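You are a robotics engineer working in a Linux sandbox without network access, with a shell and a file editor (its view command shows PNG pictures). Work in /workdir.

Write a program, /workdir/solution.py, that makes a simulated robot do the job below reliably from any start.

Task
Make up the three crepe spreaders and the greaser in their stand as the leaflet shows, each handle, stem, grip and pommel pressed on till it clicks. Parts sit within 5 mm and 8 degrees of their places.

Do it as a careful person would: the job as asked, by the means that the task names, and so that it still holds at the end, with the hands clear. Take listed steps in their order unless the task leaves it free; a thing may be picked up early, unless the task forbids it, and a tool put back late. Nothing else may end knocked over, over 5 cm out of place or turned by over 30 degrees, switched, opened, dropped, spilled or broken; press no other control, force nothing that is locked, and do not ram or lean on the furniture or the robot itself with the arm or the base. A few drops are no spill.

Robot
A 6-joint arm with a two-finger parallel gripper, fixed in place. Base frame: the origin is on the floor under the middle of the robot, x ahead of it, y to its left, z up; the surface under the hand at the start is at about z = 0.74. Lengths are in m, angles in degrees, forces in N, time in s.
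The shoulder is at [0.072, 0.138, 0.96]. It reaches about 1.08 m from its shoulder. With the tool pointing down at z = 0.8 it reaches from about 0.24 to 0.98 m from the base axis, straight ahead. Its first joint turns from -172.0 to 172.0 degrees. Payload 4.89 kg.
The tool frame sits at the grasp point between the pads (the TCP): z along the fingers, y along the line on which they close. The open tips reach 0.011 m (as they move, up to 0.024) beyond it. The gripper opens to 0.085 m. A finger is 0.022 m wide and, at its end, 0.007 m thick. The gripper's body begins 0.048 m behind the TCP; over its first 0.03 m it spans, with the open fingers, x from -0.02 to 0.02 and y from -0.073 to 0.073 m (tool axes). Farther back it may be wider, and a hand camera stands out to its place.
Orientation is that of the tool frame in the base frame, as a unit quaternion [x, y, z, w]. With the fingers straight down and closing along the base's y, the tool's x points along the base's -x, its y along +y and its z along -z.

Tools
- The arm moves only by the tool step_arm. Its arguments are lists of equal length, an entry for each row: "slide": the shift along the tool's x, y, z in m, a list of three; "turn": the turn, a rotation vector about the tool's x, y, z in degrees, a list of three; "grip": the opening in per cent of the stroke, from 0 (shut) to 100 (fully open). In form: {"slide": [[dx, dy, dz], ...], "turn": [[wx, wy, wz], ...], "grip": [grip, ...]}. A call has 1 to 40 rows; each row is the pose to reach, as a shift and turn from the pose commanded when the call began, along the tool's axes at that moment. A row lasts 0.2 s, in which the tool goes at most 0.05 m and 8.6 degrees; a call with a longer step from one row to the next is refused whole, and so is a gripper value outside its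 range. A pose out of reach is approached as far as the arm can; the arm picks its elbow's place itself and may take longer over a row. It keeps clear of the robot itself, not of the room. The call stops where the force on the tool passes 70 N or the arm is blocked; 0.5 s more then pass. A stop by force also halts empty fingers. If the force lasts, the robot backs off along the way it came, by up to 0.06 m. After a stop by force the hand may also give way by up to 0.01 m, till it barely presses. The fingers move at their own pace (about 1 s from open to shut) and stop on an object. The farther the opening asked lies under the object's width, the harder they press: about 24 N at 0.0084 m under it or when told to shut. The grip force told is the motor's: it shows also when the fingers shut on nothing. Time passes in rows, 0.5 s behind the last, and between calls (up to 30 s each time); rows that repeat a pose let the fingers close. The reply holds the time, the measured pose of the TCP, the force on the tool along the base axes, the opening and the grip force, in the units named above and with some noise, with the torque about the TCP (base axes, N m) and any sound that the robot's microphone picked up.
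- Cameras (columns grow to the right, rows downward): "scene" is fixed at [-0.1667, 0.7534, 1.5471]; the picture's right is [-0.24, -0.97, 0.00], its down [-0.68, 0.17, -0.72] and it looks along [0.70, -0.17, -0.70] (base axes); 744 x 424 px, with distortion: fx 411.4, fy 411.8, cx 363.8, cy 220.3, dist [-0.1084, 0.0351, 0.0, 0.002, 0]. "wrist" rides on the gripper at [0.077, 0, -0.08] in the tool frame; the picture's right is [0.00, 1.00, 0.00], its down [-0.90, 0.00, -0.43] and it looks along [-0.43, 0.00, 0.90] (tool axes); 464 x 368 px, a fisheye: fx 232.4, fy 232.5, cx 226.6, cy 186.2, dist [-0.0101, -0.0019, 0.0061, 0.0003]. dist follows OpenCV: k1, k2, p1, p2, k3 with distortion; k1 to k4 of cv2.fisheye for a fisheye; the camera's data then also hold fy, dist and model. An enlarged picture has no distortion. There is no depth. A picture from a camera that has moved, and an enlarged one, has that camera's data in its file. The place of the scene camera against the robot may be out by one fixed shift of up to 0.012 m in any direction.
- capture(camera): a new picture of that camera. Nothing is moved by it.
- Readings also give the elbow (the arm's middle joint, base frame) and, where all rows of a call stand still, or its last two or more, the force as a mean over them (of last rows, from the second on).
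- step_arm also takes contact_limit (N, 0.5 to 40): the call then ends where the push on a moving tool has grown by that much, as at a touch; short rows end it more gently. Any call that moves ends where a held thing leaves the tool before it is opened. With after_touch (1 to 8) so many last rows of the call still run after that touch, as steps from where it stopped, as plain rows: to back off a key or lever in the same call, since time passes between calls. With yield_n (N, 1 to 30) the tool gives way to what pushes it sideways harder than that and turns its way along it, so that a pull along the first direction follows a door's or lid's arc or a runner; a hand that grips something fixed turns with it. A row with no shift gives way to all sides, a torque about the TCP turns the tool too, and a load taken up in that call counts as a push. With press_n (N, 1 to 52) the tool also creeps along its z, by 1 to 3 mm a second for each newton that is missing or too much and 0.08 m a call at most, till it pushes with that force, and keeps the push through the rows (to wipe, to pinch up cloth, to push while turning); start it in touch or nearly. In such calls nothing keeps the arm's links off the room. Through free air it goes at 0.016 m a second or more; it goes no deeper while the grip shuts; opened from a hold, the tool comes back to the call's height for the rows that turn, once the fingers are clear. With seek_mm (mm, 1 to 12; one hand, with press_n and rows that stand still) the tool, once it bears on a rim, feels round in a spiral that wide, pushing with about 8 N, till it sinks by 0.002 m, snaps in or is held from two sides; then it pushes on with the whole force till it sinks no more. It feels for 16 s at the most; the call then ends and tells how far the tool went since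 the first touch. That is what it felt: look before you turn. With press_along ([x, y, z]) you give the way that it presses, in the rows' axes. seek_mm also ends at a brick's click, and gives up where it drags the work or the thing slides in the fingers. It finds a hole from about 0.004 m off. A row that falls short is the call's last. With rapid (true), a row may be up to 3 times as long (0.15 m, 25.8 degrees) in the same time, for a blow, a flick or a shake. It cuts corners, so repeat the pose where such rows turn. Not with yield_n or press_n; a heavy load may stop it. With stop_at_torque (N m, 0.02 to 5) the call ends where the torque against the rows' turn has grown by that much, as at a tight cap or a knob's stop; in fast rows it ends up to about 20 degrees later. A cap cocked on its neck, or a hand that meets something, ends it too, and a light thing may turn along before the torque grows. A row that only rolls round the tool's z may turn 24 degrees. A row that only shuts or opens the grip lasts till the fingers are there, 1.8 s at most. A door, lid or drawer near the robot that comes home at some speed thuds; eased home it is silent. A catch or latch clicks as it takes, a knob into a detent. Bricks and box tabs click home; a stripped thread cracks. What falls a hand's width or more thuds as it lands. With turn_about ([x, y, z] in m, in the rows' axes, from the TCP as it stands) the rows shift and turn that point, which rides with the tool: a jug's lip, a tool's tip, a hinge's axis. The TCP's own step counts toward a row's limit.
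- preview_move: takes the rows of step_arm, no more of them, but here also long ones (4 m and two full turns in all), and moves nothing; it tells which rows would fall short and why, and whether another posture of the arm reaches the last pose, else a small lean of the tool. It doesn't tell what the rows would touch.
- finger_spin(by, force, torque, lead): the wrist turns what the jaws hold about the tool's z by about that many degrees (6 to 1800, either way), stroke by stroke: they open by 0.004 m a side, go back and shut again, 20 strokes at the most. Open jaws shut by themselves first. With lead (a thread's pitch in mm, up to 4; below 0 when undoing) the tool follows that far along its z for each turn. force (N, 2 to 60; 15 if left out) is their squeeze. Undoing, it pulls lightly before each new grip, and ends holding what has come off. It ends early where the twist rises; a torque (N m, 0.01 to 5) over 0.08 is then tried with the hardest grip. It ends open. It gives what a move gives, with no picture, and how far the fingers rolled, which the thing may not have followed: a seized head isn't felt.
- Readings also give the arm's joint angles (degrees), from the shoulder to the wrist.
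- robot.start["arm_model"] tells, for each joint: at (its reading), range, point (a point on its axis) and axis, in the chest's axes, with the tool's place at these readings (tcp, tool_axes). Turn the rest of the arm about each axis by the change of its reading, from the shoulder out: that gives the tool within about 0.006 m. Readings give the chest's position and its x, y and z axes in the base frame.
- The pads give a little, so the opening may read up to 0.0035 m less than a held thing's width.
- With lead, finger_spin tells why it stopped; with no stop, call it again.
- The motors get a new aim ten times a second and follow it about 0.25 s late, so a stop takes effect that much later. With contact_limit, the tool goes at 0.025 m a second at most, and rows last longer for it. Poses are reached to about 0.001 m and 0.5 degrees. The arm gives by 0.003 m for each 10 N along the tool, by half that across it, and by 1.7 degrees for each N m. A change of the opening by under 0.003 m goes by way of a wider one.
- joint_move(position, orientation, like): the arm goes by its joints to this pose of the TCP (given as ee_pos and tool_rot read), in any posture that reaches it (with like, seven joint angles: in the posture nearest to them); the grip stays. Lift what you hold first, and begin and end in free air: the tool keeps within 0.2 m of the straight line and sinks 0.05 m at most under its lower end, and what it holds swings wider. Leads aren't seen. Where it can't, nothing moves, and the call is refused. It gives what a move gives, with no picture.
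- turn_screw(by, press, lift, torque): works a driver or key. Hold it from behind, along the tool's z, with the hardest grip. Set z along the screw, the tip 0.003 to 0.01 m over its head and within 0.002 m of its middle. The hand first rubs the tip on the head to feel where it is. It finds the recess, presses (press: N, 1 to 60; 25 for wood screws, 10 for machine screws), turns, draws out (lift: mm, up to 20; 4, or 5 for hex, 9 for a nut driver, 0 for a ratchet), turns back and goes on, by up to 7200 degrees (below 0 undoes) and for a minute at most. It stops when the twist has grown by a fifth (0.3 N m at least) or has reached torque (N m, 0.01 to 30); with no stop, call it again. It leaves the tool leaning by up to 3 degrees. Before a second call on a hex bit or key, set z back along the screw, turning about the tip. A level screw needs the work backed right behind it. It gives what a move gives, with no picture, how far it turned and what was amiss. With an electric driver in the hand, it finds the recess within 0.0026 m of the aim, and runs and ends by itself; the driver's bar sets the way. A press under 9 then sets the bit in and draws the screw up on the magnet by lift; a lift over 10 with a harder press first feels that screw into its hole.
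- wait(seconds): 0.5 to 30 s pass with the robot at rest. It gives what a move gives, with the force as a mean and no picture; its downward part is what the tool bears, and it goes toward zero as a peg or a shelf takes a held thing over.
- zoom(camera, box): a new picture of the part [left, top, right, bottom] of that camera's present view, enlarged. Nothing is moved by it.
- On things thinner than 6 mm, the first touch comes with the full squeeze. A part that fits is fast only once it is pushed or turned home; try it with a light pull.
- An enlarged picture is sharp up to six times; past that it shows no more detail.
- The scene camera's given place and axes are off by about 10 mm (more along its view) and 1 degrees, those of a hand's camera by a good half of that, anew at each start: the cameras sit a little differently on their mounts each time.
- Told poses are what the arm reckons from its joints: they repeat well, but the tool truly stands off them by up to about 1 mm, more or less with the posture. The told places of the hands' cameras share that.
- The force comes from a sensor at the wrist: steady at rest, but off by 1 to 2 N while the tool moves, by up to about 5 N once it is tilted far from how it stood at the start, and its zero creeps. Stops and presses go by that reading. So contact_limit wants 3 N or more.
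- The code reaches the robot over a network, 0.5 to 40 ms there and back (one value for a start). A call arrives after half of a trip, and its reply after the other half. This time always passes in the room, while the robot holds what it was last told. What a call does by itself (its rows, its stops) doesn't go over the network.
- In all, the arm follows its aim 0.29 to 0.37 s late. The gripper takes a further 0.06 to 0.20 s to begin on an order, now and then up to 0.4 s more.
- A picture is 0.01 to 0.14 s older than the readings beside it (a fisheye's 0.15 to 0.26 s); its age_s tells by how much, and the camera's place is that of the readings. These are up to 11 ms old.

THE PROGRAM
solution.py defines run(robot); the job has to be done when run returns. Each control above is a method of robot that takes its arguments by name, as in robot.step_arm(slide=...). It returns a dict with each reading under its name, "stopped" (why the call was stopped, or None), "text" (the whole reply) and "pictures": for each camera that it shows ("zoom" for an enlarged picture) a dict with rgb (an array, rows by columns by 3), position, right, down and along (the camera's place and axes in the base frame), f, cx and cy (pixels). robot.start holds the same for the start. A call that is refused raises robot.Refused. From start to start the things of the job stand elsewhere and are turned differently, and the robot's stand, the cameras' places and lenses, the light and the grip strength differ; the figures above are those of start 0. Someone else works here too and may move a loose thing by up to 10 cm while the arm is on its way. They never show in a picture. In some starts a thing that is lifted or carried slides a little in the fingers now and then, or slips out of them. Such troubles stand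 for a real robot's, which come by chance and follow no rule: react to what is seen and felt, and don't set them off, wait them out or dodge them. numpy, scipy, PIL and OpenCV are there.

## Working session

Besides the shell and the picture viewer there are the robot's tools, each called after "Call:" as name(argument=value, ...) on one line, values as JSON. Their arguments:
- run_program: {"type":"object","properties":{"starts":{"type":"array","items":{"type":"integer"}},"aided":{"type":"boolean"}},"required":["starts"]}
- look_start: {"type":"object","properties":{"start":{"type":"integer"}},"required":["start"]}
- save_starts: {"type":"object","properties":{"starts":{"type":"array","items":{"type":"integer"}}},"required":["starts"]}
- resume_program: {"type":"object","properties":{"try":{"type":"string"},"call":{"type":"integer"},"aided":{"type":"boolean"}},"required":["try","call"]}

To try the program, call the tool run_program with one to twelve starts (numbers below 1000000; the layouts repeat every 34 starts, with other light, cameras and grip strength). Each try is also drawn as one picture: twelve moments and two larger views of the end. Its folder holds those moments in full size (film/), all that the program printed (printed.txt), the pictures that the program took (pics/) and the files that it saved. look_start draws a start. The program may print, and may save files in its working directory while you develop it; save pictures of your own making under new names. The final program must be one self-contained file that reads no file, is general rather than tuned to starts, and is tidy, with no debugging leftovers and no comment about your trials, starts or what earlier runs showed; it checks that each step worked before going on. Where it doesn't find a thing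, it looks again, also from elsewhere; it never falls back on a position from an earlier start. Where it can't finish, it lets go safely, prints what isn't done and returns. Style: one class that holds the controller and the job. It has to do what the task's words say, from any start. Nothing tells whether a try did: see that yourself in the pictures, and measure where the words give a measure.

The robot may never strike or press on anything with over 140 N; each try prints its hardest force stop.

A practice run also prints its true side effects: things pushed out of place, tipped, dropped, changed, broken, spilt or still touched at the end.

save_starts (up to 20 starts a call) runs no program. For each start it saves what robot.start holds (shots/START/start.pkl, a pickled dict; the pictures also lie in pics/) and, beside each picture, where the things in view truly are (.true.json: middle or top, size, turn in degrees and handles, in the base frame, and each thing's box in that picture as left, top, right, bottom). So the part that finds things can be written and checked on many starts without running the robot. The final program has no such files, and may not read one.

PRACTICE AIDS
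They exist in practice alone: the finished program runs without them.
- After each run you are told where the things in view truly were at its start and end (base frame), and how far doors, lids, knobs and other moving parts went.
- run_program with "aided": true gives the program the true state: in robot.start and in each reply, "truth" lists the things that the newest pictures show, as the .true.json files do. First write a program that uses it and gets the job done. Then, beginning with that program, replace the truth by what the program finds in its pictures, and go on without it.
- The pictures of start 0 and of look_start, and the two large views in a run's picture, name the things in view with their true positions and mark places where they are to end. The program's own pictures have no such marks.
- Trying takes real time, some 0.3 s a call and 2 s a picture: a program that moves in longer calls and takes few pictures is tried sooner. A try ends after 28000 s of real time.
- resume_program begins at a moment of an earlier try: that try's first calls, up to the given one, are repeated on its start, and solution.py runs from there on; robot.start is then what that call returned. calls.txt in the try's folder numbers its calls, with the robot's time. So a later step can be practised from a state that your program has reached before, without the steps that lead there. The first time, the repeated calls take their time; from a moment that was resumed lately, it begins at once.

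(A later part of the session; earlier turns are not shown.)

```bash
cd /workdir && cat src/see.py
```

```text
    # ------------------------------------------------------------ looking

    def view_of(self, picture):
        """A picture of the hand's camera, with the corrected place of that camera and a mask of the hand."""
        rgb = picture['rgb'].astype(np.float32)
        self.T = place_of(picture) @ np.linalg.inv(self.lens)
        if self.table is None:
            self.table = table_tint(rgb)
        view = NS(told=place_of(picture), T=place_of(picture) @ self.mount, f=picture['f'], dist=None, rgb=rgb,
                  centre=np.array([picture['cx'], picture['cy']]), table=self.table, tint=None)
        hand = [cloud for play in (-0.003, 0.002) for cloud in hand_clouds(np.clip(self.width + play, 0, STROKE))]
        view.hand = paint(view, [carry(self.T, cloud) for cloud in hand], 2)
        return view

    def look(self, points, margin):
        """An enlarged picture of the hand's camera that takes in some points with a margin (m)."""
        q = carry(np.linalg.inv(self.T @ self.lens @ self.mount), np.reshape(points, (-1, 3)))
        depth = np.maximum(q[:, 2:], 0.3 * np.linalg.norm(q, axis=1)[:, None])
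        low, high = ((q[:, :2] - margin) / depth).min(0), ((q[:, :2] + margin) / depth).max(0)
        spare = np.maximum(0.12 - (high - low) / 2, 0)
        low, high = np.clip(low - spare, -1.1, 0.7), np.clip(high + spare, -0.7, 1.1)
        boxes = []
        for corners in (np.array([low, high]), np.array([[low[0], high[1]], [high[0], low[1]]])):
            r = np.linalg.norm(corners, axis=1)[:, None] + 1e-9
            uv = corners / r * np.arctan(r) * self.fisheye['f'] + [self.fisheye['cx'], self.fisheye['cy']]
            boxes.append(np.clip([uv.min(0), uv.max(0)], 0, self.fisheye['rgb'].shape[1::-1]))
        box = min(boxes, key=lambda corners: np.ptp(corners, axis=0).max())
        reply = self.robot.zoom(camera='wrist', box=[int(v) for v in box.ravel()])
        return self.view_of(reply['pictures']['zoom'])

    def azimuth(self, point):
        return np.degrees(np.arctan2(point[1] - self.arm.pivot[1], point[0] - self.arm.pivot[0]))

    def spot(self, azimuth, radius):
        return np.r_[(self.arm.pivot + turn(UP, azimuth)[:, 0] * radius)[:2], self.table_z]

    def face(self, point, distance, headings, slopes):
        """Brings the camera to look at a point from the first free one of some sides; tells whether it got there."""
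        for slope, heading in product(slopes, headings):
            R, opening = tool_axes(heading, slope - 12), None if self.held else STROKE
            pose = frame(point - tool_axes(heading, slope)[:, 2] * distance - R @ self.lens[:3, 3], R)
            if self.room(pose[None], self.balls(opening), self.solids())[0] > 0.015 and self.travel(pose, opening):
                return True
        return False

    def over_stand(self, thing, T):
        """Whether all of a thing is over the stand's top."""
        corners = carry(np.linalg.inv(self.stand.T) @ T, thing.cloud)
        return thing is not self.stand and bool((abs(corners[:, :2]) < self.stand.cloud.max(0)[:2]).all())

    def floor_of(self, thing, T=None):
        """The height below which a thing may be sunk in what it stands in."""
        T, on = thing.T if T is None else T, thing.on
        if on is None and self.over_stand(thing, T):
            on = self.stand
        if on is None or on.T is None or thing.kind in ('grip', 'pommel'):
            return -np.inf
        return carry(on.T, UP * on.height)[2] + 0.001

    def covers(self, view, thing, T):
        """The pieces of other things that may hide a thing in a picture."""
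        foot = max(self.floor_of(thing, T), carry(T, thing.cloud)[:, 2].min())
        far = np.linalg.norm(carry(T, thing.middle)[:2] - view.T[:2, 3])
        pieces = clouds_of(self.held, self.T @ self.hold) if self.held not in (None, thing) else []
        for other in self.things:
            flush = thing.kind == 'puck' and other.on is thing
            if other.T is not None and not flush and not any(other is skip for skip in (thing, thing.on, self.held)):
                nearer = np.linalg.norm(carry(other.T, other.middle)[:2] - view.T[:2, 3]) < far + 0.005
                for cloud in clouds_of(other, floor=self.floor_of(other)):
                    if cloud[:, 2].max() > foot + 0.002 and (nearer or cloud[:, 2].min() > foot + 0.005):
                        pieces.append(cloud)
        return pieces

    def blends(self, thing):
        """The pieces of other things against which a wooden part's edges cannot be told."""
        if thing.colour != 'wood':
            return []
        return [cloud for other in self.things if other.colour == 'wood' and other.T is not None
                and other is not thing for cloud in clouds_of(other, floor=self.floor_of(other))]

    def shift(self, thing, T):
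        """Notes a new pose of a thing, and of all that it bears."""
        for other in self.things:
            if other.on is thing and other.T is not None and thing.T is not None:
                self.shift(other, T @ np.linalg.inv(thing.T) @ other.T)
        thing.T = T

    def examine(self, view, thing, T, reach, rise=0.0003, lean=0.2):
        """Fits a thing that stands near T, and rates the fit."""
        covers, floor = self.covers(view, thing, T), self.floor_of(thing, T)
        unclear = covers + self.blends(thing)
        spin = 0 if thing.round and abs(T[2, 2]) > 0.98 else np.degrees(reach / min(0.07, 0.7 * np.ptp(thing.cloud)))
        about = frame(T[:3, 3]) if thing.on is not None else None
        result = fit([(view, covers if thing.on is self.rack else unclear)], thing, T,
                     [reach, reach, rise, lean, lean, spin], reach, floor, about)
        result.fill, result.shown = agreement(view, thing, result.T, unclear, floor)
        result.hole = hollow(view, thing, result.T, unclear) if result.shown else 0.0
        if result.shown and thing.on is not None and thing.on.hole:
            result.hole = -max(hollow(view, thing.on, thing.on.T, covers), 0)
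        result.good = result.share > 0.55 and result.count > 40 and (result.fill > 0.3 or thing.on is not None)
        return result

    def measure(self, thing, view=None, reach=0.005, **slack):
        """Looks at a thing where it is believed to be and notes its pose; tells whether it was there."""
        view = view or self.look(np.concatenate(clouds_of(thing, floor=self.floor_of(thing))), 0.012)
        for span in (reach, 2.5 * reach):
            result = self.examine(view, thing, thing.T, span, **slack)
            if result.good:
                self.shift(thing, result.T)
                return True
        return False

    # ------------------------------------------------------------ finding things

    def guess_stand(self):
        """Where the fixed camera sees the stand, or None."""
        picture = self.robot.capture(camera='scene')['pictures']['scene']
        rgb = picture['rgb'].astype(np.float32)
        view = NS(T=place_of(picture), f=picture['f'], centre=np.array([picture['cx'], picture['cy']]), rgb=rgb,
                  dist=picture['dist'], table=table_tint(rgb), hand=np.zeros(rgb.shape[:2], np.uint8), tint=None)
        T = spot_stand(view, self.arm.pivot, 1.1, self.table_z) if view.table is not None else None
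        return None if T is None else T[:3, 3]

    def find_stand(self):
        guesses = [self.guess_stand()] + [self.spot(azimuth, 0.65) for azimuth in (0, 30, -30, 60, -60, 90, -90)]
        for point in guesses:
            if point is None or not self.face(point, 0.52, [self.azimuth(point)], (15, 25, 35)):
                continue
            view = self.look(point, 0.3)
            T = spot_stand(view, point, 0.3, self.table_z) if view.table is not None else None
            if T is not None:
                angles = yaw_of(T) + np.add.outer([0, 180], np.arange(-12, 13, 3)).ravel()
                T = match_stand(view, T[:3, 3], 0.04, self.table_z, angles)
            if T is not None:
                self.shift(self.stand, T)
                if self.measure(self.stand, self.look(carry(T, self.stand.cloud), 0.02), rise=0.02, lean=2):
                    T = self.stand.T
                    self.shift(self.stand, frame([*T[:2, 3], self.table_z], turn(UP, yaw_of(T))))
                    return
        raise RuntimeError('the stand was not found')

    def find_leaflet(self):
        """Finds the leaflet, which is the one tall thing in the hand's way."""
        for side in (0, 25, -25):
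            azimuth = self.azimuth(self.stand.T[:3, 3]) + side
            point = self.spot(azimuth, 0.98) + UP * 0.08
            if not self.face(point, 0.72, [azimuth], (48, 40)):
                continue
            view = self.look(point, 0.45)
            T = match_leaflet(view, point, 0.4, self.table_z, azimuth)
            if T is not None:
                results = [fit([(view, [])], self.leaflet, T @ frame([shift, 0, 0]), [0.02, 0.02, 0.01, 1, 1, 5], 0.02)
                           for shift in (0, -0.04, 0.04, -0.08, 0.08)]
                best = max(results, key=lambda result: result.share)
                if best.share > 0.6:
                    self.leaflet.T = frame([*best.T[:2, 3], self.table_z], turn(UP, yaw_of(best.T)))
                    return
        raise RuntimeError('the leaflet was not found')

    def calibrate(self):
        """Finds how the hand's camera really sits, from views of the stand from all round."""
        stand, sights = self.stand, []
        centre = carry(stand.T, UP * STAND_TOP)
        sides = [(0, 38, 0.36), (75, 30, 0.34), (140, 12, 0.3), (0, 12, 0.46), (-140, 12, 0.3), (-75, 30, 0.34),
                 (0, 12, 0.31), (40, 20, 0.4), (-40, 20, 0.4), (100, 12, 0.33), (-100, 12, 0.33)]
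        for heading, slope, far in sides:
            if len(sights) == 7:
                break
            if not self.face(centre, far, self.azimuth(centre) + heading * np.array([1, 0.85]), (slope, slope - 8)):
                continue
            view = self.look(carry(stand.T, stand.cloud), 0.02)
            T = match_stand(view, centre, 0.05, self.table_z, yaw_of(stand.T) + np.arange(-4, 5, 2))
            result = fit([(view, [])], stand, T, [0.01, 0.01, 0.02, 2, 2, 3], 0.008) if T is not None else None
            if result and result.share > 0.55:
                found = edges(view, stand, result.T, 0.001, view.hand)
                sights.append((view, carry(np.linalg.inv(result.T), found.points[found.good]),
                               found.at[found.good], found.normals[found.good]))
        if len(sights) < 4:
            raise RuntimeError('the stand was not seen well enough to gauge the camera')

        def poses(x):
            return nudged(np.eye(4), x[:6], np.zeros(3)), nudged(stand.T, np.r_[x[6:9], 0, 0, x[9]], stand.T[:3, 3])

        def misfit(x):
            mount, T = poses(x)
            errors = [x / [0.02, 0.02, 0.02, 0.03, 0.03, 0.03, 0.1, 0.1, 0.001, 0.3]]
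            for view, points, at, normals in sights:
                view.T = view.told @ mount
                errors.append(((project(view, carry(T, points)) - at) * normals).sum(1))
            return np.concatenate(errors)

        x = least_squares(misfit, np.zeros(10), loss='soft_l1', f_scale=0.5, x_scale=1e-3).x
        self.mount, stand.T = poses(x)
        self.table_z = stand.T[2, 3]

    def loose(self):
        """The things that stand free on the table, or have yet to be found."""
        return [thing for thing in [self.rack] + self.parts if thing.on is None and thing is not self.held]

    def forget(self, thing, doubts=1):
        """Notes that a thing is not where it was believed to be; from two doubts on, it may also have fallen over."""
        thing.last_seen = carry(thing.T, thing.middle)
        thing.doubts += doubts
        for other in self.things:
            if other.on is thing:
                other.T, other.last_seen = None, thing.last_seen
        thing.T, thing.on, thing.home = None, None, False

    def accounted(self, view, colour=None):
        """The mask of the hand and of the known things but the stand; or of those that can pass for a colour."""
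        alike = GREYS if colour in GREYS else (colour,)
        known = [thing for thing in self.things if thing.T is not None and thing is not self.held
                 and thing is not self.stand and (colour is None or thing.colour in alike or thing is self.leaflet)]
        clouds = [cloud for thing in known for cloud in clouds_of(thing, floor=self.floor_of(thing))]
        return paint(view, clouds, 2) | view.hand

    def strange(self, view, colour):
        """Marks the colour wherever no known thing accounts for it."""
        image = colour_map(view, colour)
        if colour == 'steel':
            # The stand's sheen passes for dull steel.
            image = np.where(paint(view, clouds_of(self.stand), 2), colour_map(view, 'pale'), image)
        return image * (1 - self.accounted(view, colour))

    def patches(self, view, sought):
        """Each strange patch of colour on the table: which of the sought things it may be, and its corners."""
        known = paint(view, [cloud for thing in self.things if thing.T is not None and thing is not self.leaflet
                             for cloud in clouds_of(thing)], 2)
        backdrop = np.maximum(colour_map(view, 'table'), known)
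        for colour in dict.fromkeys(thing.colour for thing in sought):
            for blob in sorted(blobs(self.strange(view, colour) > 0.5), key=lambda blob: -blob.area):
                rows, columns = np.nonzero(blob.mask)
                points = np.array([ground(view, pixel, self.table_z + 0.018)
                                   for pixel in product((columns.min(), columns.max()), (rows.min(), rows.max()))])
                size = np.sqrt(blob.area) * np.linalg.norm(points.mean(0) - view.T[:3, 3]) / view.f
                things = [thing for thing in sought if thing.colour == colour and 0.5 < size / thing.size < 3.2]
                border = (cv2.dilate(blob.mask.astype(np.uint8), np.ones((13, 13))) > blob.mask) & (view.hand == 0)
                if not things or backdrop[border].mean() < 0.5 or self.strange(view, colour)[blob.mask].mean() < 0.4:
                    continue
                first = things[0]
                if first.kind in ('grip', 'pommel', 'puck'):
                    T = frame(ground(view, blob.middle, self.table_z + first.middle[2]) - first.middle)
                    if agreement(view, first, T)[0] < (0.3 if first.T is None else 0.5):
                        continue
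                yield things, points, blob.mask[[0, -1]].any() or blob.mask[:, [0, -1]].any()

    def notice(self, view):
        """Brings what is known of the things that stand on the table in line with a wide picture."""
        for thing in self.loose():
            if thing.T is not None:
                fill, shown = agreement(view, thing, thing.T, self.covers(view, thing, thing.T))
                if shown > 0.6 and fill < 0.25:
                    self.forget(thing)
        standing = [thing for thing in self.loose()
                    if thing is self.rack or (thing.doubts < 2 and not rack_seats(thing))]
        for things, points, cut in self.patches(view, standing):
            self.identify(self.look(points, 0.1 if cut else 0.025), things, points)

    def identify(self, view, things, points):
        """Finds out which things stand upright in a patch of colour between some points, and where."""
        centre, radius = points.mean(0), np.ptp(points[:, :2], axis=0).max() / 2
        while things:
            results = []
            for thing in things:
                T = self.guess(view, thing, centre, radius)
                result = None if T is None else self.examine(view, thing, T, 0.006)
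                least = 0.55 if thing.kind in ('pommel', 'rack') else 0.72
                if result and result.share > least and result.fill > 0.55 and result.shown > 0.8 and result.hole >= 0:
                    results.append((result.share + result.fill + result.hole, thing, result.T))
            if not results:
                return
            _, thing, T = max(results, key=lambda result: result[0])
            self.shift(thing, T)
            things = [other for other in things if other is not thing]

    def guess(self, view, thing, centre, radius):
        """Roughly where near centre a thing stands upright, or None."""
        image = self.strange(view, thing.colour)
        if thing is self.rack:
            image = np.maximum(image, self.strange(view, 'steel'))
        if not thing.round:
            return match_box(view, image, thing, centre, radius, self.table_z)
        found = blobs(cv2.morphologyEx(image, cv2.MORPH_CLOSE, np.ones((5, 5))) > 0.5)
        places = [ground(view, blob.middle, self.table_z + thing.middle[2])
                  for blob in sorted(found, key=lambda blob: -blob.area)]
        return next((frame(place - thing.middle) for place in places
                     if np.linalg.norm(place - centre) < radius + 0.02), None)

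    def read_rack(self):
        """Looks at the rack from the side to tell which handle stands in which hole."""
        rack = self.rack
        racked = [part for part in self.parts if part.on is rack]
        centre = carry(rack.T, UP * 0.07)
        sides = sorted(yaw_of(rack.T) + np.array([90, -90, 60, -60, 120, -120]),
                       key=lambda heading: abs(wrap(heading - self.azimuth(centre))))
        for side in sides:
            if all(part.T is not None for part in racked):
                return
            if not self.face(centre, 0.42, [side], (45, 35, 25)):
                continue
            view = self.look(carry(rack.T, np.r_[rack.cloud, [UP * 0.2]]), 0.02)
            self.measure(rack, view, 0.003)
            layouts = []
            for T, seats in product(rack.T @ SPINS[[0, 24]], product(*map(rack_seats, racked))):
                if len({seat[0, 3] for seat in seats}) == len(seats):
                    fills = [agreement(view, part, T @ seat, (), T[2, 3] + rack.height)[0]
                             for part, seat in zip(racked, seats)]
                    layouts.append((sum(fills), T, seats))
            _, rack.T, seats = max(layouts, key=lambda layout: layout[0])
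            for part, seat in zip(racked, seats):
                part.T = rack.T @ seat
            for part in [part for part in racked if not self.measure(part, view, 0.002, lean=3)]:
                part.T = None
        for part in racked:
            if part.T is None:
                part.on = None

    def seats_for(self, part):
        """The free seats that a part can stand in, its own first: each with the thing that it belongs to."""
        seats = [(part.base, self.seat_of(part))] if part.base is self.stand or part.base.home else []
        taken = [other.T[:2, 3] for other in self.parts if other.on is self.rack and other.T is not None]
        for T in [self.rack.T @ seat for seat in rack_seats(part) if self.rack.T is not None]:
            if all(np.linalg.norm(T[:2, 3] - place) > 0.02 for place in taken):
                seats.append((self.rack, T))
        return seats

    def settled(self, part, T):
        """What a part that is seen at T stands in (None: nothing), and its pose set true to what it rests on."""
        for on, seat in self.seats_for(part):
            off = T[:3, 3] - seat[:3, 3]
            if lean_of(T) < 12 and np.hypot(*off[:2]) < 0.007 and -0.005 < off[2] < part.depth - 0.004:
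                return on, raised(T, -min(off[2], 0) if on is part.base else -off[2])
        R, middle = squared(part, T[:3, :3]), carry(T, part.middle)
        poses = [resting(part, R, np.r_[middle[:2], self.table_z + z]) for z in (0, STAND_TOP)]
        near = [pose for pose in poses if abs(carry(pose, part.middle)[2] - middle[2]) < 0.004]
        return None, near[0] if near else frame(middle - R @ part.middle, R)

    def study(self, parts, points):
        """Looks at a patch from several sides to find out which part it is and how it lies."""
        if not parts:
            return
        centre = points.mean(0)
        margin = max(np.ptp(part.cloud) for part in parts) / 2 + 0.03
        views = []
        for turned, slope in ((130, 36), (65, 40), (0, 14), (0, 46), (-65, 40), (-130, 36)):
            if self.face(centre, 0.42, self.azimuth(centre) + turned + np.array([0, -20, 20]), (slope, slope - 12)):
                views.append(self.look(np.r_[points, [centre + UP * margin]], margin))
        if len(views) > 2:
            self.recognise(parts, views, centre, np.ptp(points[:, :2], axis=0).max() / 2)

    def likely_poses(self, part, views, centre, radius):
        """Poses that a part near centre may have: as its patches suggest, at rest in the same place, or in a seat."""
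        sights = [(view, self.strange(view, part.colour), self.accounted(view)) for view in views]
        matches = match_solid(sights, part, centre, radius, self.table_z)
        poses = matches + [T @ nudged(np.eye(4), np.r_[0, 0, 0, np.pi * X], part.middle) for T in matches]
        middle = carry(matches[0], part.middle)
        for R in part.rests if part.round and part.kind != 'handle' else []:
            for heading in (0,) if abs(R[2, 2]) > 0.99 else range(0, 360, 20):
                poses.append(frame(middle - turn(UP, heading) @ R @ part.middle, turn(UP, heading) @ R))
        return poses + [raised(T, rise) for _, T in self.seats_for(part) for rise in (0, 0.005)
                        if np.linalg.norm((T[:3, 3] - centre)[:2]) < radius + 0.04]

    def recognise(self, parts, views, centre, radius):
        """Notes which of some parts the pictures show near centre, if any, and how it lies."""
        results = []
        for part in parts:
            for T in self.likely_poses(part, views, centre, radius):
                part.on = self.settled(part, T)[0]
                T = fit([(view, self.covers(view, part, T) + self.blends(part)) for view in views], part, T,
                        [0.005] * 3 + [15] * 3, 0.004, self.floor_of(part, T)).T
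                part.on, T = self.settled(part, T)
                looks = [self.examine(view, part, T, 0.0015) for view in views]
                share, fill, hole = np.average([(look.share, look.fill, look.hole) for look in looks], 0,
                                               [look.count * (look.shown > 0) + 1e-6 for look in looks])
                value = share + fill + hole / 2
                if share > 0.45 and fill > 0.4 and value > 1 and sum(look.count for look in looks) > 100:
                    results.append((value + 4 * np.ptp(part.cloud) + 0.15 * (part.on is not None), part, part.on, T))
                part.on = None
        if results:
            _, part, part.on, part.T = max(results, key=lambda result: result[0])

    def survey(self, wanted, near=None):
        """Looks over the table, from other sides too, till the wanted things are found."""
        middle = self.azimuth(self.stand.T[:3, 3])
        spots = [self.spot(middle + side, radius) for side, radius in
                 ((30, 0.58), (28, 0.86), (0, 0.86), (-28, 0.86), (-30, 0.58), (0, 0.45))]
        sights = []
        if near is not None:
            spots.sort(key=lambda spot: np.linalg.norm(spot - near))
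            sights = [(np.r_[near[:2], self.table_z], turned) for turned in (0, 60)]
        for point, turned in sights + [(spot, turned) for turned in (0, 70, -70) for spot in spots]:
            if all(thing.T is not None for thing in wanted):
                return
            if not self.face(point, 0.5, self.azimuth(point) + turned * np.array([1, 0.5]), (15, 25, 35, 5)):
                continue
            view = self.look(point, 0.28)
            self.overviews.append(view)
            self.notice(view)
            if self.rack.T is not None:
                self.read_rack()
            lost = [part for part in self.parts if part.T is None and (near is not None or turned)]
            leads = sorted(self.patches(view, lost), key=lambda lead: np.linalg.norm(lead[1].mean(0) - point))
            for parts, points, _ in leads:
                self.study([part for part in parts if part.T is None and part.on is None], points)
        missing = [thing.name for thing in wanted if thing.T is None]
        if missing:
            raise RuntimeError('not found: ' + ', '.join(missing))

    def search(self, part):
        """Finds a part again that has been lost: first where it was last seen, then everywhere."""
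        if part.T is None and part.on is None and part.doubts > 1:
            self.study([part], np.r_[part.last_seen[:2], self.table_z + 0.04] + np.outer([-0.05, 0.05], [1, 1, 0]))
        self.survey([part], part.last_seen)
```

Call:
run_program(starts=[43,44,46,47,48,50], aided=true)

```text
start 43: the program ran to its end; ended at 1133 s after 493 calls; force stops 0; side effects: none; picture: runs/016_start43/film.png
truly, at the start (base frame, m): spreader stand middle [0.39, 0.564, 0.756], turned -140.0 degrees; short spreader bar middle [0.191, 0.667, 0.76], turned -36.0 degrees; medium spreader bar middle [0.322, 0.72, 0.76], turned -47.0 degrees; long spreader bar middle [0.109, 0.734, 0.76], turned -75.0 degrees; felt puck middle [0.782, 0.501, 0.754], turned 35.0 degrees; short spreader handle middle [0.735, 0.317, 0.81], turned -46.0 degrees; red grip middle [0.648, 0.258, 0.757], turned 66.0 degrees; medium spreader handle middle [0.653, 0.4, 0.822], turned -46.0 degrees; green grip middle [0.349, 0.3, 0.757], turned 8.0 degrees; long spreader handle middle [0.694, 0.359, 0.835], turned -46.0 degrees; blue grip middle [0.559, 0.399, 0.757], turned -102.0 degrees; greaser stem middle [0.778, 0.273, 0.797], turned -46.0 degrees; black pommel middle [0.468, 0.339, 0.756], turned 83.0 degrees
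truly, at the end (base frame, m): spreader stand middle [0.39, 0.564, 0.756], turned -140.0 degrees; short spreader bar middle [0.479, 0.632, 0.774], turned 40.0 degrees; medium spreader bar middle [0.428, 0.588, 0.774], turned 40.0 degrees; long spreader bar middle [0.376, 0.546, 0.774], turned 40.0 degrees; felt puck middle [0.32, 0.496, 0.775], turned 92.0 degrees; short spreader handle middle [0.48, 0.63, 0.842], turned -12.0 degrees; red grip middle [0.481, 0.628, 0.895], turned 98.0 degrees; medium spreader handle middle [0.428, 0.588, 0.854], turned -21.0 degrees; green grip middle [0.428, 0.588, 0.92], turned 34.0 degrees; long spreader handle middle [0.376, 0.546, 0.867], turned -20.0 degrees; blue grip middle [0.376, 0.546, 0.945], turned -84.0 degrees; greaser stem middle [0.481, 0.616, 0.8], turned -66.0 degrees; black pommel middle [0.468, 0.339, 0.756], turned 83.0 degrees; spreader leaflet middle [0.475, 0.887, 0.873], turned -44.0 degrees
The green grip slipped out of the fingers.
The greaser stem slipped out of the fingers.
DEV patience
real 1353 cpu 107 views 157

start 44: the program ran to its end; ended at 988 s after 641 calls; force stops 0; side effects: rz handle short is still touched; picture: runs/016_start44/film.png
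truly, at the start (base frame, m): spreader stand middle [0.513, 0.502, 0.756], turned -46.0 degrees; short spreader bar middle [0.37, 0.342, 0.76], turned -134.0 degrees; medium spreader bar middle [0.209, 0.562, 0.76], turned -89.0 degrees; long spreader bar middle [0.133, 0.761, 0.76], turned -58.0 degrees; felt puck middle [0.505, 0.227, 0.754], turned -152.0 degrees; short spreader handle middle [0.717, 0.256, 0.81], turned -55.0 degrees; red grip middle [0.611, 0.18, 0.757], turned 55.0 degrees; medium spreader handle middle [0.65, 0.352, 0.822], turned -55.0 degrees; green grip middle [0.716, 0.132, 0.757], turned 68.0 degrees; long spreader handle middle [0.684, 0.304, 0.835], turned -55.0 degrees; blue grip middle [0.783, 0.481, 0.757], turned 94.0 degrees; greaser stem middle [0.752, 0.206, 0.797], turned -55.0 degrees; black pommel middle [0.421, 0.177, 0.756], turned -8.0 degrees
truly, at the end (base frame, m): spreader stand middle [0.513, 0.502, 0.756], turned -46.0 degrees; short spreader bar middle [0.44, 0.587, 0.774], turned -46.0 degrees; medium spreader bar middle [0.487, 0.539, 0.774], turned -46.0 degrees; long spreader bar middle [0.533, 0.49, 0.774], turned -46.0 degrees; felt puck middle [0.505, 0.227, 0.754], turned -152.0 degrees; short spreader handle middle [0.683, 0.304, 0.86], turned -33.0 degrees; red grip middle [0.611, 0.18, 0.757], turned 55.0 degrees; medium spreader handle middle [0.487, 0.539, 0.855], turned -68.0 degrees; green grip middle [0.716, 0.132, 0.757], turned 68.0 degrees; long spreader handle middle [0.533, 0.49, 0.867], turned -32.0 degrees; blue grip middle [0.783, 0.481, 0.757], turned 94.0 degrees; greaser stem middle [0.752, 0.206, 0.797], turned -55.0 degrees; black pommel middle [0.421, 0.177, 0.756], turned -8.0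 degrees; drilled block middle [0.702, 0.278, 0.758], turned -55.0 degrees
The long bar slipped out of the fingers.
The long bar slipped out of the fingers.
The short handle slipped out of the fingers.
DEV patience
real 1377 cpu 37 views 189

start 46: the program ran to its end; ended at 929 s after 453 calls; force stops 0; side effects: none; picture: runs/016_start46/film.png
truly, at the start (base frame, m): spreader stand middle [0.514, 0.433, 0.756], turned 36.0 degrees; short spreader bar middle [0.404, 0.57, 0.76], turned 152.0 degrees; medium spreader bar middle [0.198, 0.693, 0.76], turned 142.0 degrees; long spreader bar middle [0.351, 0.654, 0.76], turned 116.0 degrees; felt puck middle [0.63, 0.276, 0.754], turned 127.0 degrees; short spreader handle middle [0.868, 0.319, 0.81], turned -46.0 degrees; red grip middle [0.711, 0.251, 0.757], turned 25.0 degrees; medium spreader handle middle [0.787, 0.402, 0.822], turned -46.0 degrees; green grip middle [0.556, 0.225, 0.757], turned -125.0 degrees; long spreader handle middle [0.828, 0.361, 0.835], turned -46.0 degrees; blue grip middle [0.856, 0.096, 0.757], turned -140.0 degrees; greaser stem middle [0.911, 0.274, 0.797], turned -46.0 degrees; black pommel middle [0.808, 0.203, 0.756], turned 179.0 degrees
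truly, at the end (base frame, m): spreader stand middle [0.514, 0.433, 0.756], turned 36.0 degrees; short spreader bar middle [0.421, 0.372, 0.774], turned 36.0 degrees; medium spreader bar middle [0.474, 0.411, 0.774], turned 36.0 degrees; long spreader bar middle [0.528, 0.45, 0.774], turned 36.0 degrees; felt puck middle [0.588, 0.496, 0.775], turned 124.0 degrees; short spreader handle middle [0.421, 0.372, 0.842], turned -152.0 degrees; red grip middle [0.42, 0.372, 0.895], turned 46.0 degrees; medium spreader handle middle [0.474, 0.411, 0.854], turned -40.0 degrees; green grip middle [0.474, 0.411, 0.92], turned -103.0 degrees; long spreader handle middle [0.528, 0.45, 0.867], turned -31.0 degrees; blue grip middle [0.528, 0.45, 0.945], turned -50.0 degrees; greaser stem middle [0.588, 0.496, 0.81], turned -60.0 degrees; black pommel middle [0.588, 0.496, 0.848], turned 100.0 degrees
The medium bar slipped out of the fingers.
The short handle slipped out of the fingers.
The blue grip slipped out of the fingers.
The felt puck slipped out of the fingers.
The black pommel slipped out of the fingers.
The spreaders and the greaser are made up.
real 1219 cpu 75 views 149

start 47: the program ran to its end; ended at 1343 s after 562 calls; force stops 0; side effects: none; picture: runs/016_start47/film.png
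truly, at the start (base frame, m): spreader stand middle [0.552, 0.419, 0.756], turned 35.0 degrees; short spreader bar middle [0.449, 0.706, 0.76], turned 103.0 degrees; medium spreader bar middle [0.29, 0.478, 0.76], turned -139.0 degrees; long spreader bar middle [0.203, 0.7, 0.76], turned -168.0 degrees; felt puck middle [0.64, 0.219, 0.754], turned -91.0 degrees; short spreader handle middle [0.798, 0.221, 0.81], turned -58.0 degrees; red grip middle [0.771, 0.071, 0.757], turned 104.0 degrees; medium spreader handle middle [0.737, 0.32, 0.822], turned -58.0 degrees; green grip middle [0.929, 0.502, 0.757], turned -171.0 degrees; long spreader handle middle [0.768, 0.271, 0.835], turned -58.0 degrees; blue grip middle [0.915, 0.133, 0.757], turned 34.0 degrees; greaser stem middle [0.831, 0.169, 0.797], turned -58.0 degrees; black pommel middle [0.699, 0.133, 0.756], turned 47.0 degrees
truly, at the end (base frame, m): spreader stand middle [0.552, 0.419, 0.756], turned 35.0 degrees; short spreader bar middle [0.456, 0.36, 0.774], turned 35.0 degrees; medium spreader bar middle [0.511, 0.399, 0.774], turned 35.0 degrees; long spreader bar middle [0.566, 0.437, 0.774], turned 35.0 degrees; felt puck middle [0.642, 0.217, 0.754], turned -91.0 degrees; short spreader handle middle [0.457, 0.361, 0.842], turned -41.0 degrees; red grip middle [0.598, 0.234, 0.751], turned -163.0 degrees; medium spreader handle middle [0.511, 0.399, 0.854], turned -51.0 degrees; green grip middle [0.511, 0.399, 0.92], turned 139.0 degrees; long spreader handle middle [0.566, 0.437, 0.867], turned -48.0 degrees; blue grip middle [0.566, 0.437, 0.945], turned 53.0 degrees; greaser stem middle [0.831, 0.169, 0.797], turned -58.0 degrees; black pommel middle [0.699, 0.133, 0.756], turned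 47.0 degrees; drilled block middle [0.785, 0.243, 0.758], turned -58.0 degrees
The long bar slipped out of the fingers.
The medium bar slipped out of the fingers.
The short bar slipped out of the fingers.
The green grip slipped out of the fingers.
The red grip slipped out of the fingers.
DEV patience
real 1423 cpu 120 views 191

start 48: the program ran to its end; ended at 855 s after 358 calls; force stops 0; side effects: rz handle short on the floor; picture: runs/016_start48/film.png
truly, at the start (base frame, m): spreader stand middle [0.551, 0.495, 0.756], turned -45.0 degrees; short spreader bar middle [0.381, 0.755, 0.76], turned -81.0 degrees; medium spreader bar middle [0.403, 0.671, 0.76], turned -46.0 degrees; long spreader bar middle [0.227, 0.769, 0.76], turned -145.0 degrees; felt puck middle [0.379, 0.384, 0.754], turned 171.0 degrees; short spreader handle middle [0.828, 0.288, 0.81], turned -34.0 degrees; red grip middle [0.674, 0.206, 0.757], turned 152.0 degrees; medium spreader handle middle [0.732, 0.353, 0.822], turned -34.0 degrees; green grip middle [0.667, 0.287, 0.757], turned -85.0 degrees; long spreader handle middle [0.78, 0.32, 0.835], turned -34.0 degrees; blue grip middle [0.74, 0.545, 0.757], turned 70.0 degrees; greaser stem middle [0.879, 0.253, 0.797], turned -34.0 degrees; black pommel middle [0.701, 0.158, 0.756], turned -171.0 degrees
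truly, at the end (base frame, m): spreader stand middle [0.551, 0.495, 0.756], turned -45.0 degrees; short spreader bar middle [0.476, 0.578, 0.774], turned -45.0 degrees; medium spreader bar middle [0.524, 0.53, 0.774], turned -45.0 degrees; long spreader bar middle [0.571, 0.483, 0.774], turned 135.0 degrees; felt puck middle [0.379, 0.384, 0.754], turned 171.0 degrees; red grip middle [0.674, 0.206, 0.757], turned 152.0 degrees; medium spreader handle middle [0.524, 0.53, 0.854], turned -44.0 degrees; green grip middle [0.667, 0.287, 0.757], turned -85.0 degrees; long spreader handle middle [0.571, 0.483, 0.867], turned -15.0 degrees; blue grip middle [0.74, 0.545, 0.757], turned 70.0 degrees; greaser stem middle [0.879, 0.253, 0.797], turned -34.0 degrees; black pommel middle [0.701, 0.158, 0.756], turned -171.0 degrees; spreader leaflet middle [0.59, 0.831, 0.873], turned -53.0 degrees
The short handle slipped out of the fingers.
DEV patience
real 1015 cpu 50 views 149

start 50: the program ran to its end; ended at 1462 s after 653 calls; force stops 1, the hardest at 76 N; side effects: rz handle short on the floor; picture: runs/016_start50/film.png
truly, at the start (base frame, m): spreader stand middle [0.609, 0.284, 0.756], turned 134.0 degrees; short spreader bar middle [0.376, 0.708, 0.76], turned -98.0 degrees; medium spreader bar middle [0.375, 0.403, 0.76], turned -41.0 degrees; long spreader bar middle [0.563, 0.595, 0.76], turned -137.0 degrees; felt puck middle [0.779, 0.103, 0.754], turned -103.0 degrees; short spreader handle middle [0.895, 0.229, 0.81], turned -45.0 degrees; red grip middle [0.682, 0.45, 0.757], turned -158.0 degrees; medium spreader handle middle [0.813, 0.311, 0.822], turned -45.0 degrees; green grip middle [0.909, 0.102, 0.757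], turned -30.0 degrees; long spreader handle middle [0.854, 0.27, 0.835], turned -45.0 degrees; blue grip middle [0.921, 0.3, 0.757], turned -111.0 degrees; greaser stem middle [0.939, 0.185, 0.797], turned -45.0 degrees; black pommel middle [0.955, 0.067, 0.756], turned -91.0 degrees
truly, at the end (base frame, m): spreader stand middle [0.609, 0.284, 0.756], turned 134.0 degrees; short spreader bar middle [0.681, 0.198, 0.774], turned -46.0 degrees; medium spreader bar middle [0.618, 0.26, 0.787], turned -42.0 degrees; long spreader bar middle [0.589, 0.296, 0.774], turned -46.0 degrees; felt puck middle [0.779, 0.103, 0.754], turned -103.0 degrees; red grip middle [0.682, 0.45, 0.757], turned -158.0 degrees; medium spreader handle middle [0.556, 0.304, 0.816], turned -138.0 degrees; green grip middle [0.909, 0.102, 0.757], turned -30.0 degrees; long spreader handle middle [0.588, 0.298, 0.867], turned 59.0 degrees; blue grip middle [0.921, 0.3, 0.757], turned -111.0 degrees; greaser stem middle [0.939, 0.185, 0.797], turned -45.0 degrees; black pommel middle [0.955, 0.067, 0.756], turned -91.0 degrees
The medium bar slipped out of the fingers.
The short bar slipped out of the fingers.
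The long handle slipped out of the fingers.
The medium handle slipped out of the fingers.
The short handle slipped out of the fingers.
DEV patience
real 1540 cpu 90 views 258
```

```bash
cd /workdir && cat lg.sh ev.sh; ./ev.sh 16 43 | cut -c1-220 | tail -70
```

```text
#!/bin/bash
# lg.sh run start from_time to_time
f=$(ls -d /workdir/runs/$(printf %03d $1)_start$2)/log.txt
grep -E "^\[|^[A-Z]" $f | grep -vE "\] (survey|measure_base|install|insert) .*(True|  )cpu" | sed -e 's/stopped in row \([0-9]*\): the force on the tool changed.*aske*/TOUCH r\1/' -e 's/ cpu[0-9.]*$//' -e 's/  */ /g' | awk -v a=${3:-0} -v b=${4:-99999} '{ if (match($0,/^\[[0-9]+s/)) t=substr($0,2,RLENGTH-2)+0; if (t>=a && t<=b) print }' | cut -c1-150
#!/bin/bash
# ev.sh run start [t0 t1]: events round drops
./lg.sh $1 $2 $3 $4 | grep -E "STUDY|SAY|TRUTH (LET|SLID|MOVED)|REST|push|NO ROUTE|forget|False|set_down|put_aside|force" | awk '/LET GO/ && !f {next} /SAY/ {f=1} {print}'
[289s c159] TRUTH SLID short handle [-0.59 0.63 10.9 ]
[294s c162] TRUTH MOVED short bar [479. 633. 774.] [478. 632. 783.]
[297s c164] TRUTH MOVED short bar [478. 632. 783.] [479. 633. 774.]
[314s c173] TRUTH MOVED short handle [479. 633. 847.] [480. 633. 842.]
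[316s c174] push short handle True
[365s c203] forget green grip 
[365s c203] SAY The green grip slipped out of the fingers.
[374s c204] TRUTH LET GO green grip [350. 301. 757.] [23. 23. 34.]
[406s c217] STUDY v67 green grip [349.88 300.45 755.59] up [0. 0. 1.] on None err [-0.12 -0.55 -1.41]
[450s c237] TRUTH LET GO green grip [428. 588. 920.] [23. 23. 34.]
[483s c255] TRUTH LET GO red grip [479. 632. 895.] [23. 23. 34.]
[520s c276] TRUTH LET GO felt puck [320. 496. 775.] [55. 55. 28.]
[541s c286] TRUTH SLID greaser stem [-57.79 192.53 220.38]
[541s c286] forget greaser stem 
[541s c286] SAY The greaser stem slipped out of the fingers.
[549s c287] TRUTH LET GO greaser stem [479. 617. 800.] [52. 52. 74.]
[576s c298] STUDY v92 greaser stem none
[629s c312] STUDY v99 greaser stem none
[681s c325] STUDY v105 greaser stem none
[698s c327] STUDY v111 greaser stem none
[702s c329] STUDY v112 greaser stem none
[743s c343] STUDY v114 greaser stem none
[795s c354] STUDY v120 greaser stem none
[870s c397] STUDY v125 greaser stem none
[885s c400] STUDY v129 greaser stem none
[963s c449] STUDY v133 greaser stem none
[1009s c462] STUDY v137 greaser stem none
[1061s c475] STUDY v143 greaser stem [478.07 615.54 798.78] up [0.99 0. 0.1 ] on None err [-0.93 -1.46 -1.22]
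[1079s c476] TRUTH MOVED red grip [479. 633. 895.] [481. 628. 895.]
[1079s c479] forget greaser stem 
[1079s c479] pick greaser stem False
[1117s c492] STUDY v152 greaser stem none
[1133s c493] SAY DEV patience
[1133s c493] SAY real 1353 cpu 107 views 157
```

View /workdir/runs/016_start43/film.png

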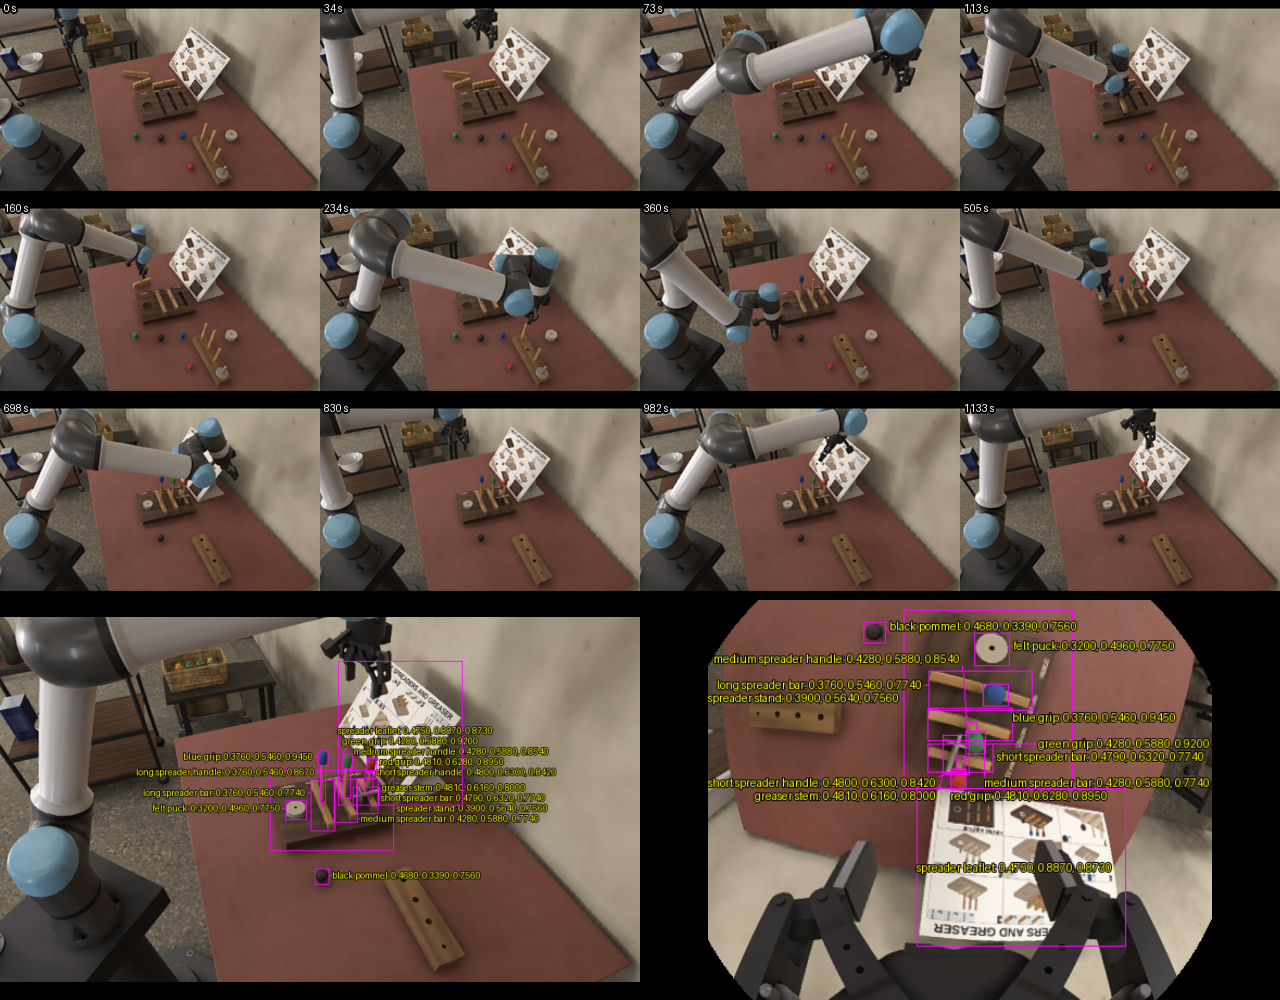

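```bash
cd /workdir && ./ev.sh 16 44 | cut -c1-200 | tail -60 | head -50; echo ------; ./ev.sh 16 47 | cut -c1-200 | tail -32
```

```text
[557s c304] press short handle False off [ 0.19 -0.07 2.78]
[574s c317] sticks short handle False
[574s c317] press short handle False off [ 0.37 -0.35 2.91]
[591s c330] sticks short handle False
[591s c330] press short handle False off [ 0.43 -0.22 3.13]
[608s c346] sticks short handle False
[608s c346] press short handle False off [ 0.52 -0.59 25.05]
[609s c347] insert short handle False
[628s c356] TRUTH LET GO short handle [650. 351. 810.] [ 13. 13. 124.]
[628s c356] set_down rack True
[628s c356] put_aside 
[659s c376] sticks short handle False
[659s c376] press short handle False off [ 0.2 0.25 23.65]
[676s c389] sticks short handle False
[676s c389] press short handle False off [ 0.11 -0.32 22.42]
[691s c402] sticks short handle False
[691s c402] press short handle False off [ 0.71 0.1 22.42]
[706s c415] sticks short handle False
[706s c415] press short handle False off [ 0.06 -0.65 22.95]
[721s c428] sticks short handle False
[721s c428] press short handle False off [ 0.26 0.01 22.41]
[736s c441] sticks short handle False
[736s c441] press short handle False off [ 0.35 0.18 21.92]
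[751s c454] sticks short handle False
[751s c454] press short handle False off [ 0.34 0.11 21.4 ]
[766s c467] sticks short handle False
[766s c467] press short handle False off [ 0.28 -0.72 22.2 ]
[780s c480] sticks short handle False
[780s c480] press short handle False off [ 0.74 -0.83 22.45]
[782s c481] insert short handle False
[793s c487] set_down rack False
[806s c494] TRUTH LET GO short handle [683. 303. 810.] [ 13. 13. 124.]
[806s c494] set_down rack True
[806s c494] put_aside 
[836s c516] sticks short handle False
[836s c516] press short handle False off [ 0.16 -0.6 22.81]
[851s c529] sticks short handle False
[851s c529] press short handle False off [ 0.28 0.36 22.56]
[865s c542] sticks short handle False
[865s c542] press short handle False off [ 0.06 -0.11 22.36]
[880s c555] sticks short handle False
[880s c555] press short handle False off [ 0.54 0.56 22.11]
[895s c568] sticks short handle False
[895s c568] press short handle False off [-0.62 0.41 22.58]
[909s c581] sticks short handle False
[909s c581] press short handle False off [ 0.16 -0.06 22.33]
[924s c594] sticks short handle False
[924s c594] press short handle False off [ 0.81 0.12 22.2 ]
[938s c607] sticks short handle False
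[938s c607] press short handle False off [-0.21 -0.06 21.7 ]
------
[800s c406] STUDY v119 red grip [597.96 233.89 753.04] up [0.99 0. 0.1 ] on None err [-0.04 -0.11 2.04]
[824s c413] forget red grip 
[824s c413] pick red grip False
[860s c425] STUDY v127 red grip [598.52 234.21 751.59] up [1. 0. 0.] on None err [0.52 0.21 0.59]
[860s c425] choose_move red grip NO GRASP False
[860s c425] forget red grip 
[911s c438] STUDY v133 red grip [598.29 234.46 751.59] up [ 1. -0. 0.] on None err [0.29 0.46 0.59]
[936s c445] forget red grip 
[936s c445] pick red grip False
[972s c457] STUDY v141 red grip [598.5 234.18 751.59] up [1. 0. 0.] on None err [0.5 0.18 0.59]
[972s c457] choose_move red grip NO GRASP False
[972s c457] forget red grip 
[1023s c470] STUDY v147 red grip [598.28 234.77 751.59] up [ 1. -0. 0.] on None err [0.28 0.77 0.59]
[1048s c477] forget red grip 
[1048s c477] pick red grip False
[1084s c489] STUDY v155 red grip [598.34 234.02 751.59] up [1. 0. 0.] on None err [0.34 0.02 0.59]
[1084s c489] choose_move red grip NO GRASP False
[1084s c489] forget red grip 
[1134s c502] STUDY v161 red grip [598.35 234.71 751.59] up [ 1. -0. 0.] on None err [0.35 0.71 0.59]
[1158s c508] forget red grip 
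[1158s c508] pick red grip False
[1194s c520] STUDY v169 red grip [598.26 234.46 751.59] up [ 1. -0. 0.] on None err [0.26 0.46 0.59]
[1218s c527] forget red grip 
[1218s c527] pick red grip False
[1254s c539] STUDY v177 red grip [598.45 234.52 751.59] up [ 1. -0. 0.] on None err [0.45 0.52 0.59]
[1279s c546] forget red grip 
[1279s c546] pick red grip False
[1315s c558] STUDY v185 red grip [598.53 233.86 751.59] up [ 1. -0. 0.] on None err [ 0.53 -0.14 0.59]
[1315s c558] choose_move red grip NO GRASP False
[1315s c558] forget red grip 
[1343s c562] SAY DEV patience
[1343s c562] SAY real 1423 cpu 120 views 191
```

```bash
cd /workdir && ./ev.sh 16 50 | cut -c1-200 | head -90
```

```text
[75s c35] forget blue grip 
[156s c81] TRUTH SLID long bar [-0.11 0.28 4.1 ]
[193s c109] TRUTH SLID medium bar [-0.35 -0.45 26.6 ]
[193s c109] forget medium bar 
[193s c109] SAY The medium bar slipped out of the fingers.
[202s c110] TRUTH LET GO medium bar [636. 248. 774.] [ 18. 150. 40.]
[231s c122] STUDY v54 medium bar [635.62 247.52 775.27] up [0. 0.02 1. ] on stand err [-0.38 -0.48 1.27]
[253s c131] TRUTH SLID short bar [ 35.97 153.77 76.28]
[253s c131] forget short bar 
[253s c131] SAY The short bar slipped out of the fingers.
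[261s c132] TRUTH LET GO short bar [554. 565. 760.] [ 18. 120. 40.]
[290s c144] STUDY v64 short bar [553.09 563.15 759.94] up [0. 0.11 0.99] on None err [-0.91 -1.85 -0.06]
[329s c164] TRUTH LET GO short bar [681. 198. 774.] [ 18. 120. 40.]
[345s c176] forget long handle 
[345s c176] SAY The long handle slipped out of the fingers.
[353s c177] TRUTH LET GO long handle [855. 262. 835.] [ 13. 13. 174.]
[370s c184] STUDY v78 long handle [854.02 262.43 833.79] up [0.12 0.01 0.99] on rack err [-0.98 0.43 -1.21]
[407s c203] TRUTH SLID long handle [ -0.56 -0.3 -11.14]
[408s c205] sticks long handle False
[408s c205] press long handle False off [-0.3 0.55 -2.48]
[432s c222] TRUTH LET GO long handle [591. 297. 867.] [ 13. 13. 174.]
[447s c234] TRUTH SLID medium handle [ 1.48 -22.34 40.95]
[447s c234] forget medium handle 
[447s c234] SAY The medium handle slipped out of the fingers.
[456s c235] TRUTH LET GO medium handle [637. 225. 847.] [ 13. 13. 149.]
[486s c247] STUDY v98 medium handle [636.48 224.8 845.71] up [0. 0. 1.] on None err [-0.52 -0.2 -1.29]
[497s c250] forget medium handle 
[497s c250] pick medium handle False
[537s c263] STUDY v106 medium handle [636.63 224.84 845.71] up [ 0. 0. -1.] on None err [-0.37 -0.16 -1.29]
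[537s c263] choose_move medium handle cost 17.5 w0.013 pick [648.7 208.6 798.3] y-53.4 l135.0 put [612.3 -25.3 766. ] y177.4 l135.0 REST None [-1. 0. 
[560s c265] TRUTH MOVED medium handle [637. 225. 847.] [562. 141. 770.]
[560s c268] forget medium handle 
[560s c268] pick medium handle False
[593s c280] STUDY v115 medium handle [593.26 153. 781.82] up [ 0.95 -0. -0.33] on None err [31.26 12. 11.82]
[613s c288] gauge_hold False hold [112.04 -0.14 74.74] axis [-49.61 -0.06 -28.67]
[626s c291] gauge_hold False hold [112.04 -0.14 74.74] axis [-49.61 -0.06 -28.67]
[640s c301] sticks medium handle False
[640s c301] press medium handle False off [-0.09 -0.01 3.04]
[644s c304] gauge_hold False hold [112.04 -0.14 74.74] axis [-49.61 -0.06 -28.67]
[658s c314] sticks medium handle False
[658s c314] press medium handle False off [0.22 0.03 2.54]
[662s c317] gauge_hold False hold [112.04 -0.14 74.74] axis [-49.61 -0.06 -28.67]
[675s c327] sticks medium handle False
[675s c327] press medium handle False off [ 0.17 -0.53 2.74]
[679s c330] gauge_hold False hold [112.04 -0.14 74.74] axis [-49.61 -0.06 -28.67]
[692s c340] sticks medium handle False
[692s c340] press medium handle False off [0.19 0.25 3.29]
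[696s c343] gauge_hold False hold [112.04 -0.14 74.74] axis [-49.61 -0.06 -28.67]
[710s c353] sticks medium handle False
[710s c353] press medium handle False off [0.46 0.42 2.83]
[714s c356] gauge_hold False hold [112.04 -0.14 74.74] axis [-49.61 -0.06 -28.67]
[727s c366] sticks medium handle False
[727s c366] press medium handle False off [0.76 0.55 3.02]
[731s c369] gauge_hold False hold [112.04 -0.14 74.74] axis [-49.61 -0.06 -28.67]
[742s c377] sticks medium handle False
[742s c377] press medium handle False off [0.97 0.32 2.37]
[746s c380] gauge_hold False hold [112.04 -0.14 74.74] axis [-49.61 -0.06 -28.67]
[760s c390] sticks medium handle False
[760s c390] press medium handle False off [0.67 0.33 2.43]
[764s c393] gauge_hold False hold [112.04 -0.14 74.74] axis [-49.61 -0.06 -28.67]
[777s c403] sticks medium handle False
[777s c403] press medium handle False off [0.37 0.66 2.76]
[779s c404] insert medium handle False
[792s c411] TRUTH SLID medium handle [21.66 -0.84 13.41]
[794s c412] TRUTH LET GO medium handle [813. 311. 822.] [ 13. 13. 149.]
[794s c412] set_down rack True
[794s c412] put_aside 
[823s c430] TRUTH SLID medium handle [-0.02 0.1 -9.8 ]
[824s c432] sticks medium handle False
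[824s c432] press medium handle False off [-1.09 -0.31 -2.57]
[827s c433] TRUTH MOVED medium bar [635. 247. 777.] [636. 248. 814.]
[828s c434] TRUTH MOVED medium bar [636. 248. 814.] [644. 218. 812.]
[828s c435] gauge_hold False hold [ -0.71 -0.02 145.92] axis [ 0.39 0.11 -57.3 ]
[830s c437] TRUTH MOVED medium bar [644. 218. 812.] [641. 244. 812.]
[831s c438] TRUTH MOVED medium bar [641. 244. 812.] [641. 244. 802.]
[837s c442] TRUTH MOVED medium bar [640. 243. 802.] [640. 243. 792.]
[840s c444] TRUTH MOVED medium bar [640. 243. 792.] [640. 243. 801.]
[840s c445] sticks medium handle False
[840s c445] press medium handle False off [ 0.24 0.21 22.16]
[841s c446] TRUTH MOVED medium bar [640. 243. 801.] [640. 244. 813.]
[843s c447] TRUTH MOVED medium bar [640. 244. 813.] [679. 252. 812.]
[844s c452] TRUTH MOVED medium bar [679. 252. 812.] [642. 243. 812.]
[846s c453] TRUTH MOVED medium bar [642. 243. 812.] [641. 244. 792.]
[854s c457] TRUTH SLID medium handle [ 1.75 0.15 -24.93]
[858s c459] TRUTH LET GO medium handle [642. 244. 873.] [ 13. 13. 149.]
[873s c469] TRUTH SLID short handle [ 75.4 -331.3 155.97]
[873s c469] forget short handle 
[873s c469] SAY The short handle slipped out of the fingers.
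[881s c470] TRUTH LET GO short handle [ 569. -231. 7.] [ 13. 13. 124.]
[912s c482] STUDY v170 short handle [639.5 241.55 812.32] up [ 1. 0. -0.] on None err [ 70.5 472.55 805.32]
```

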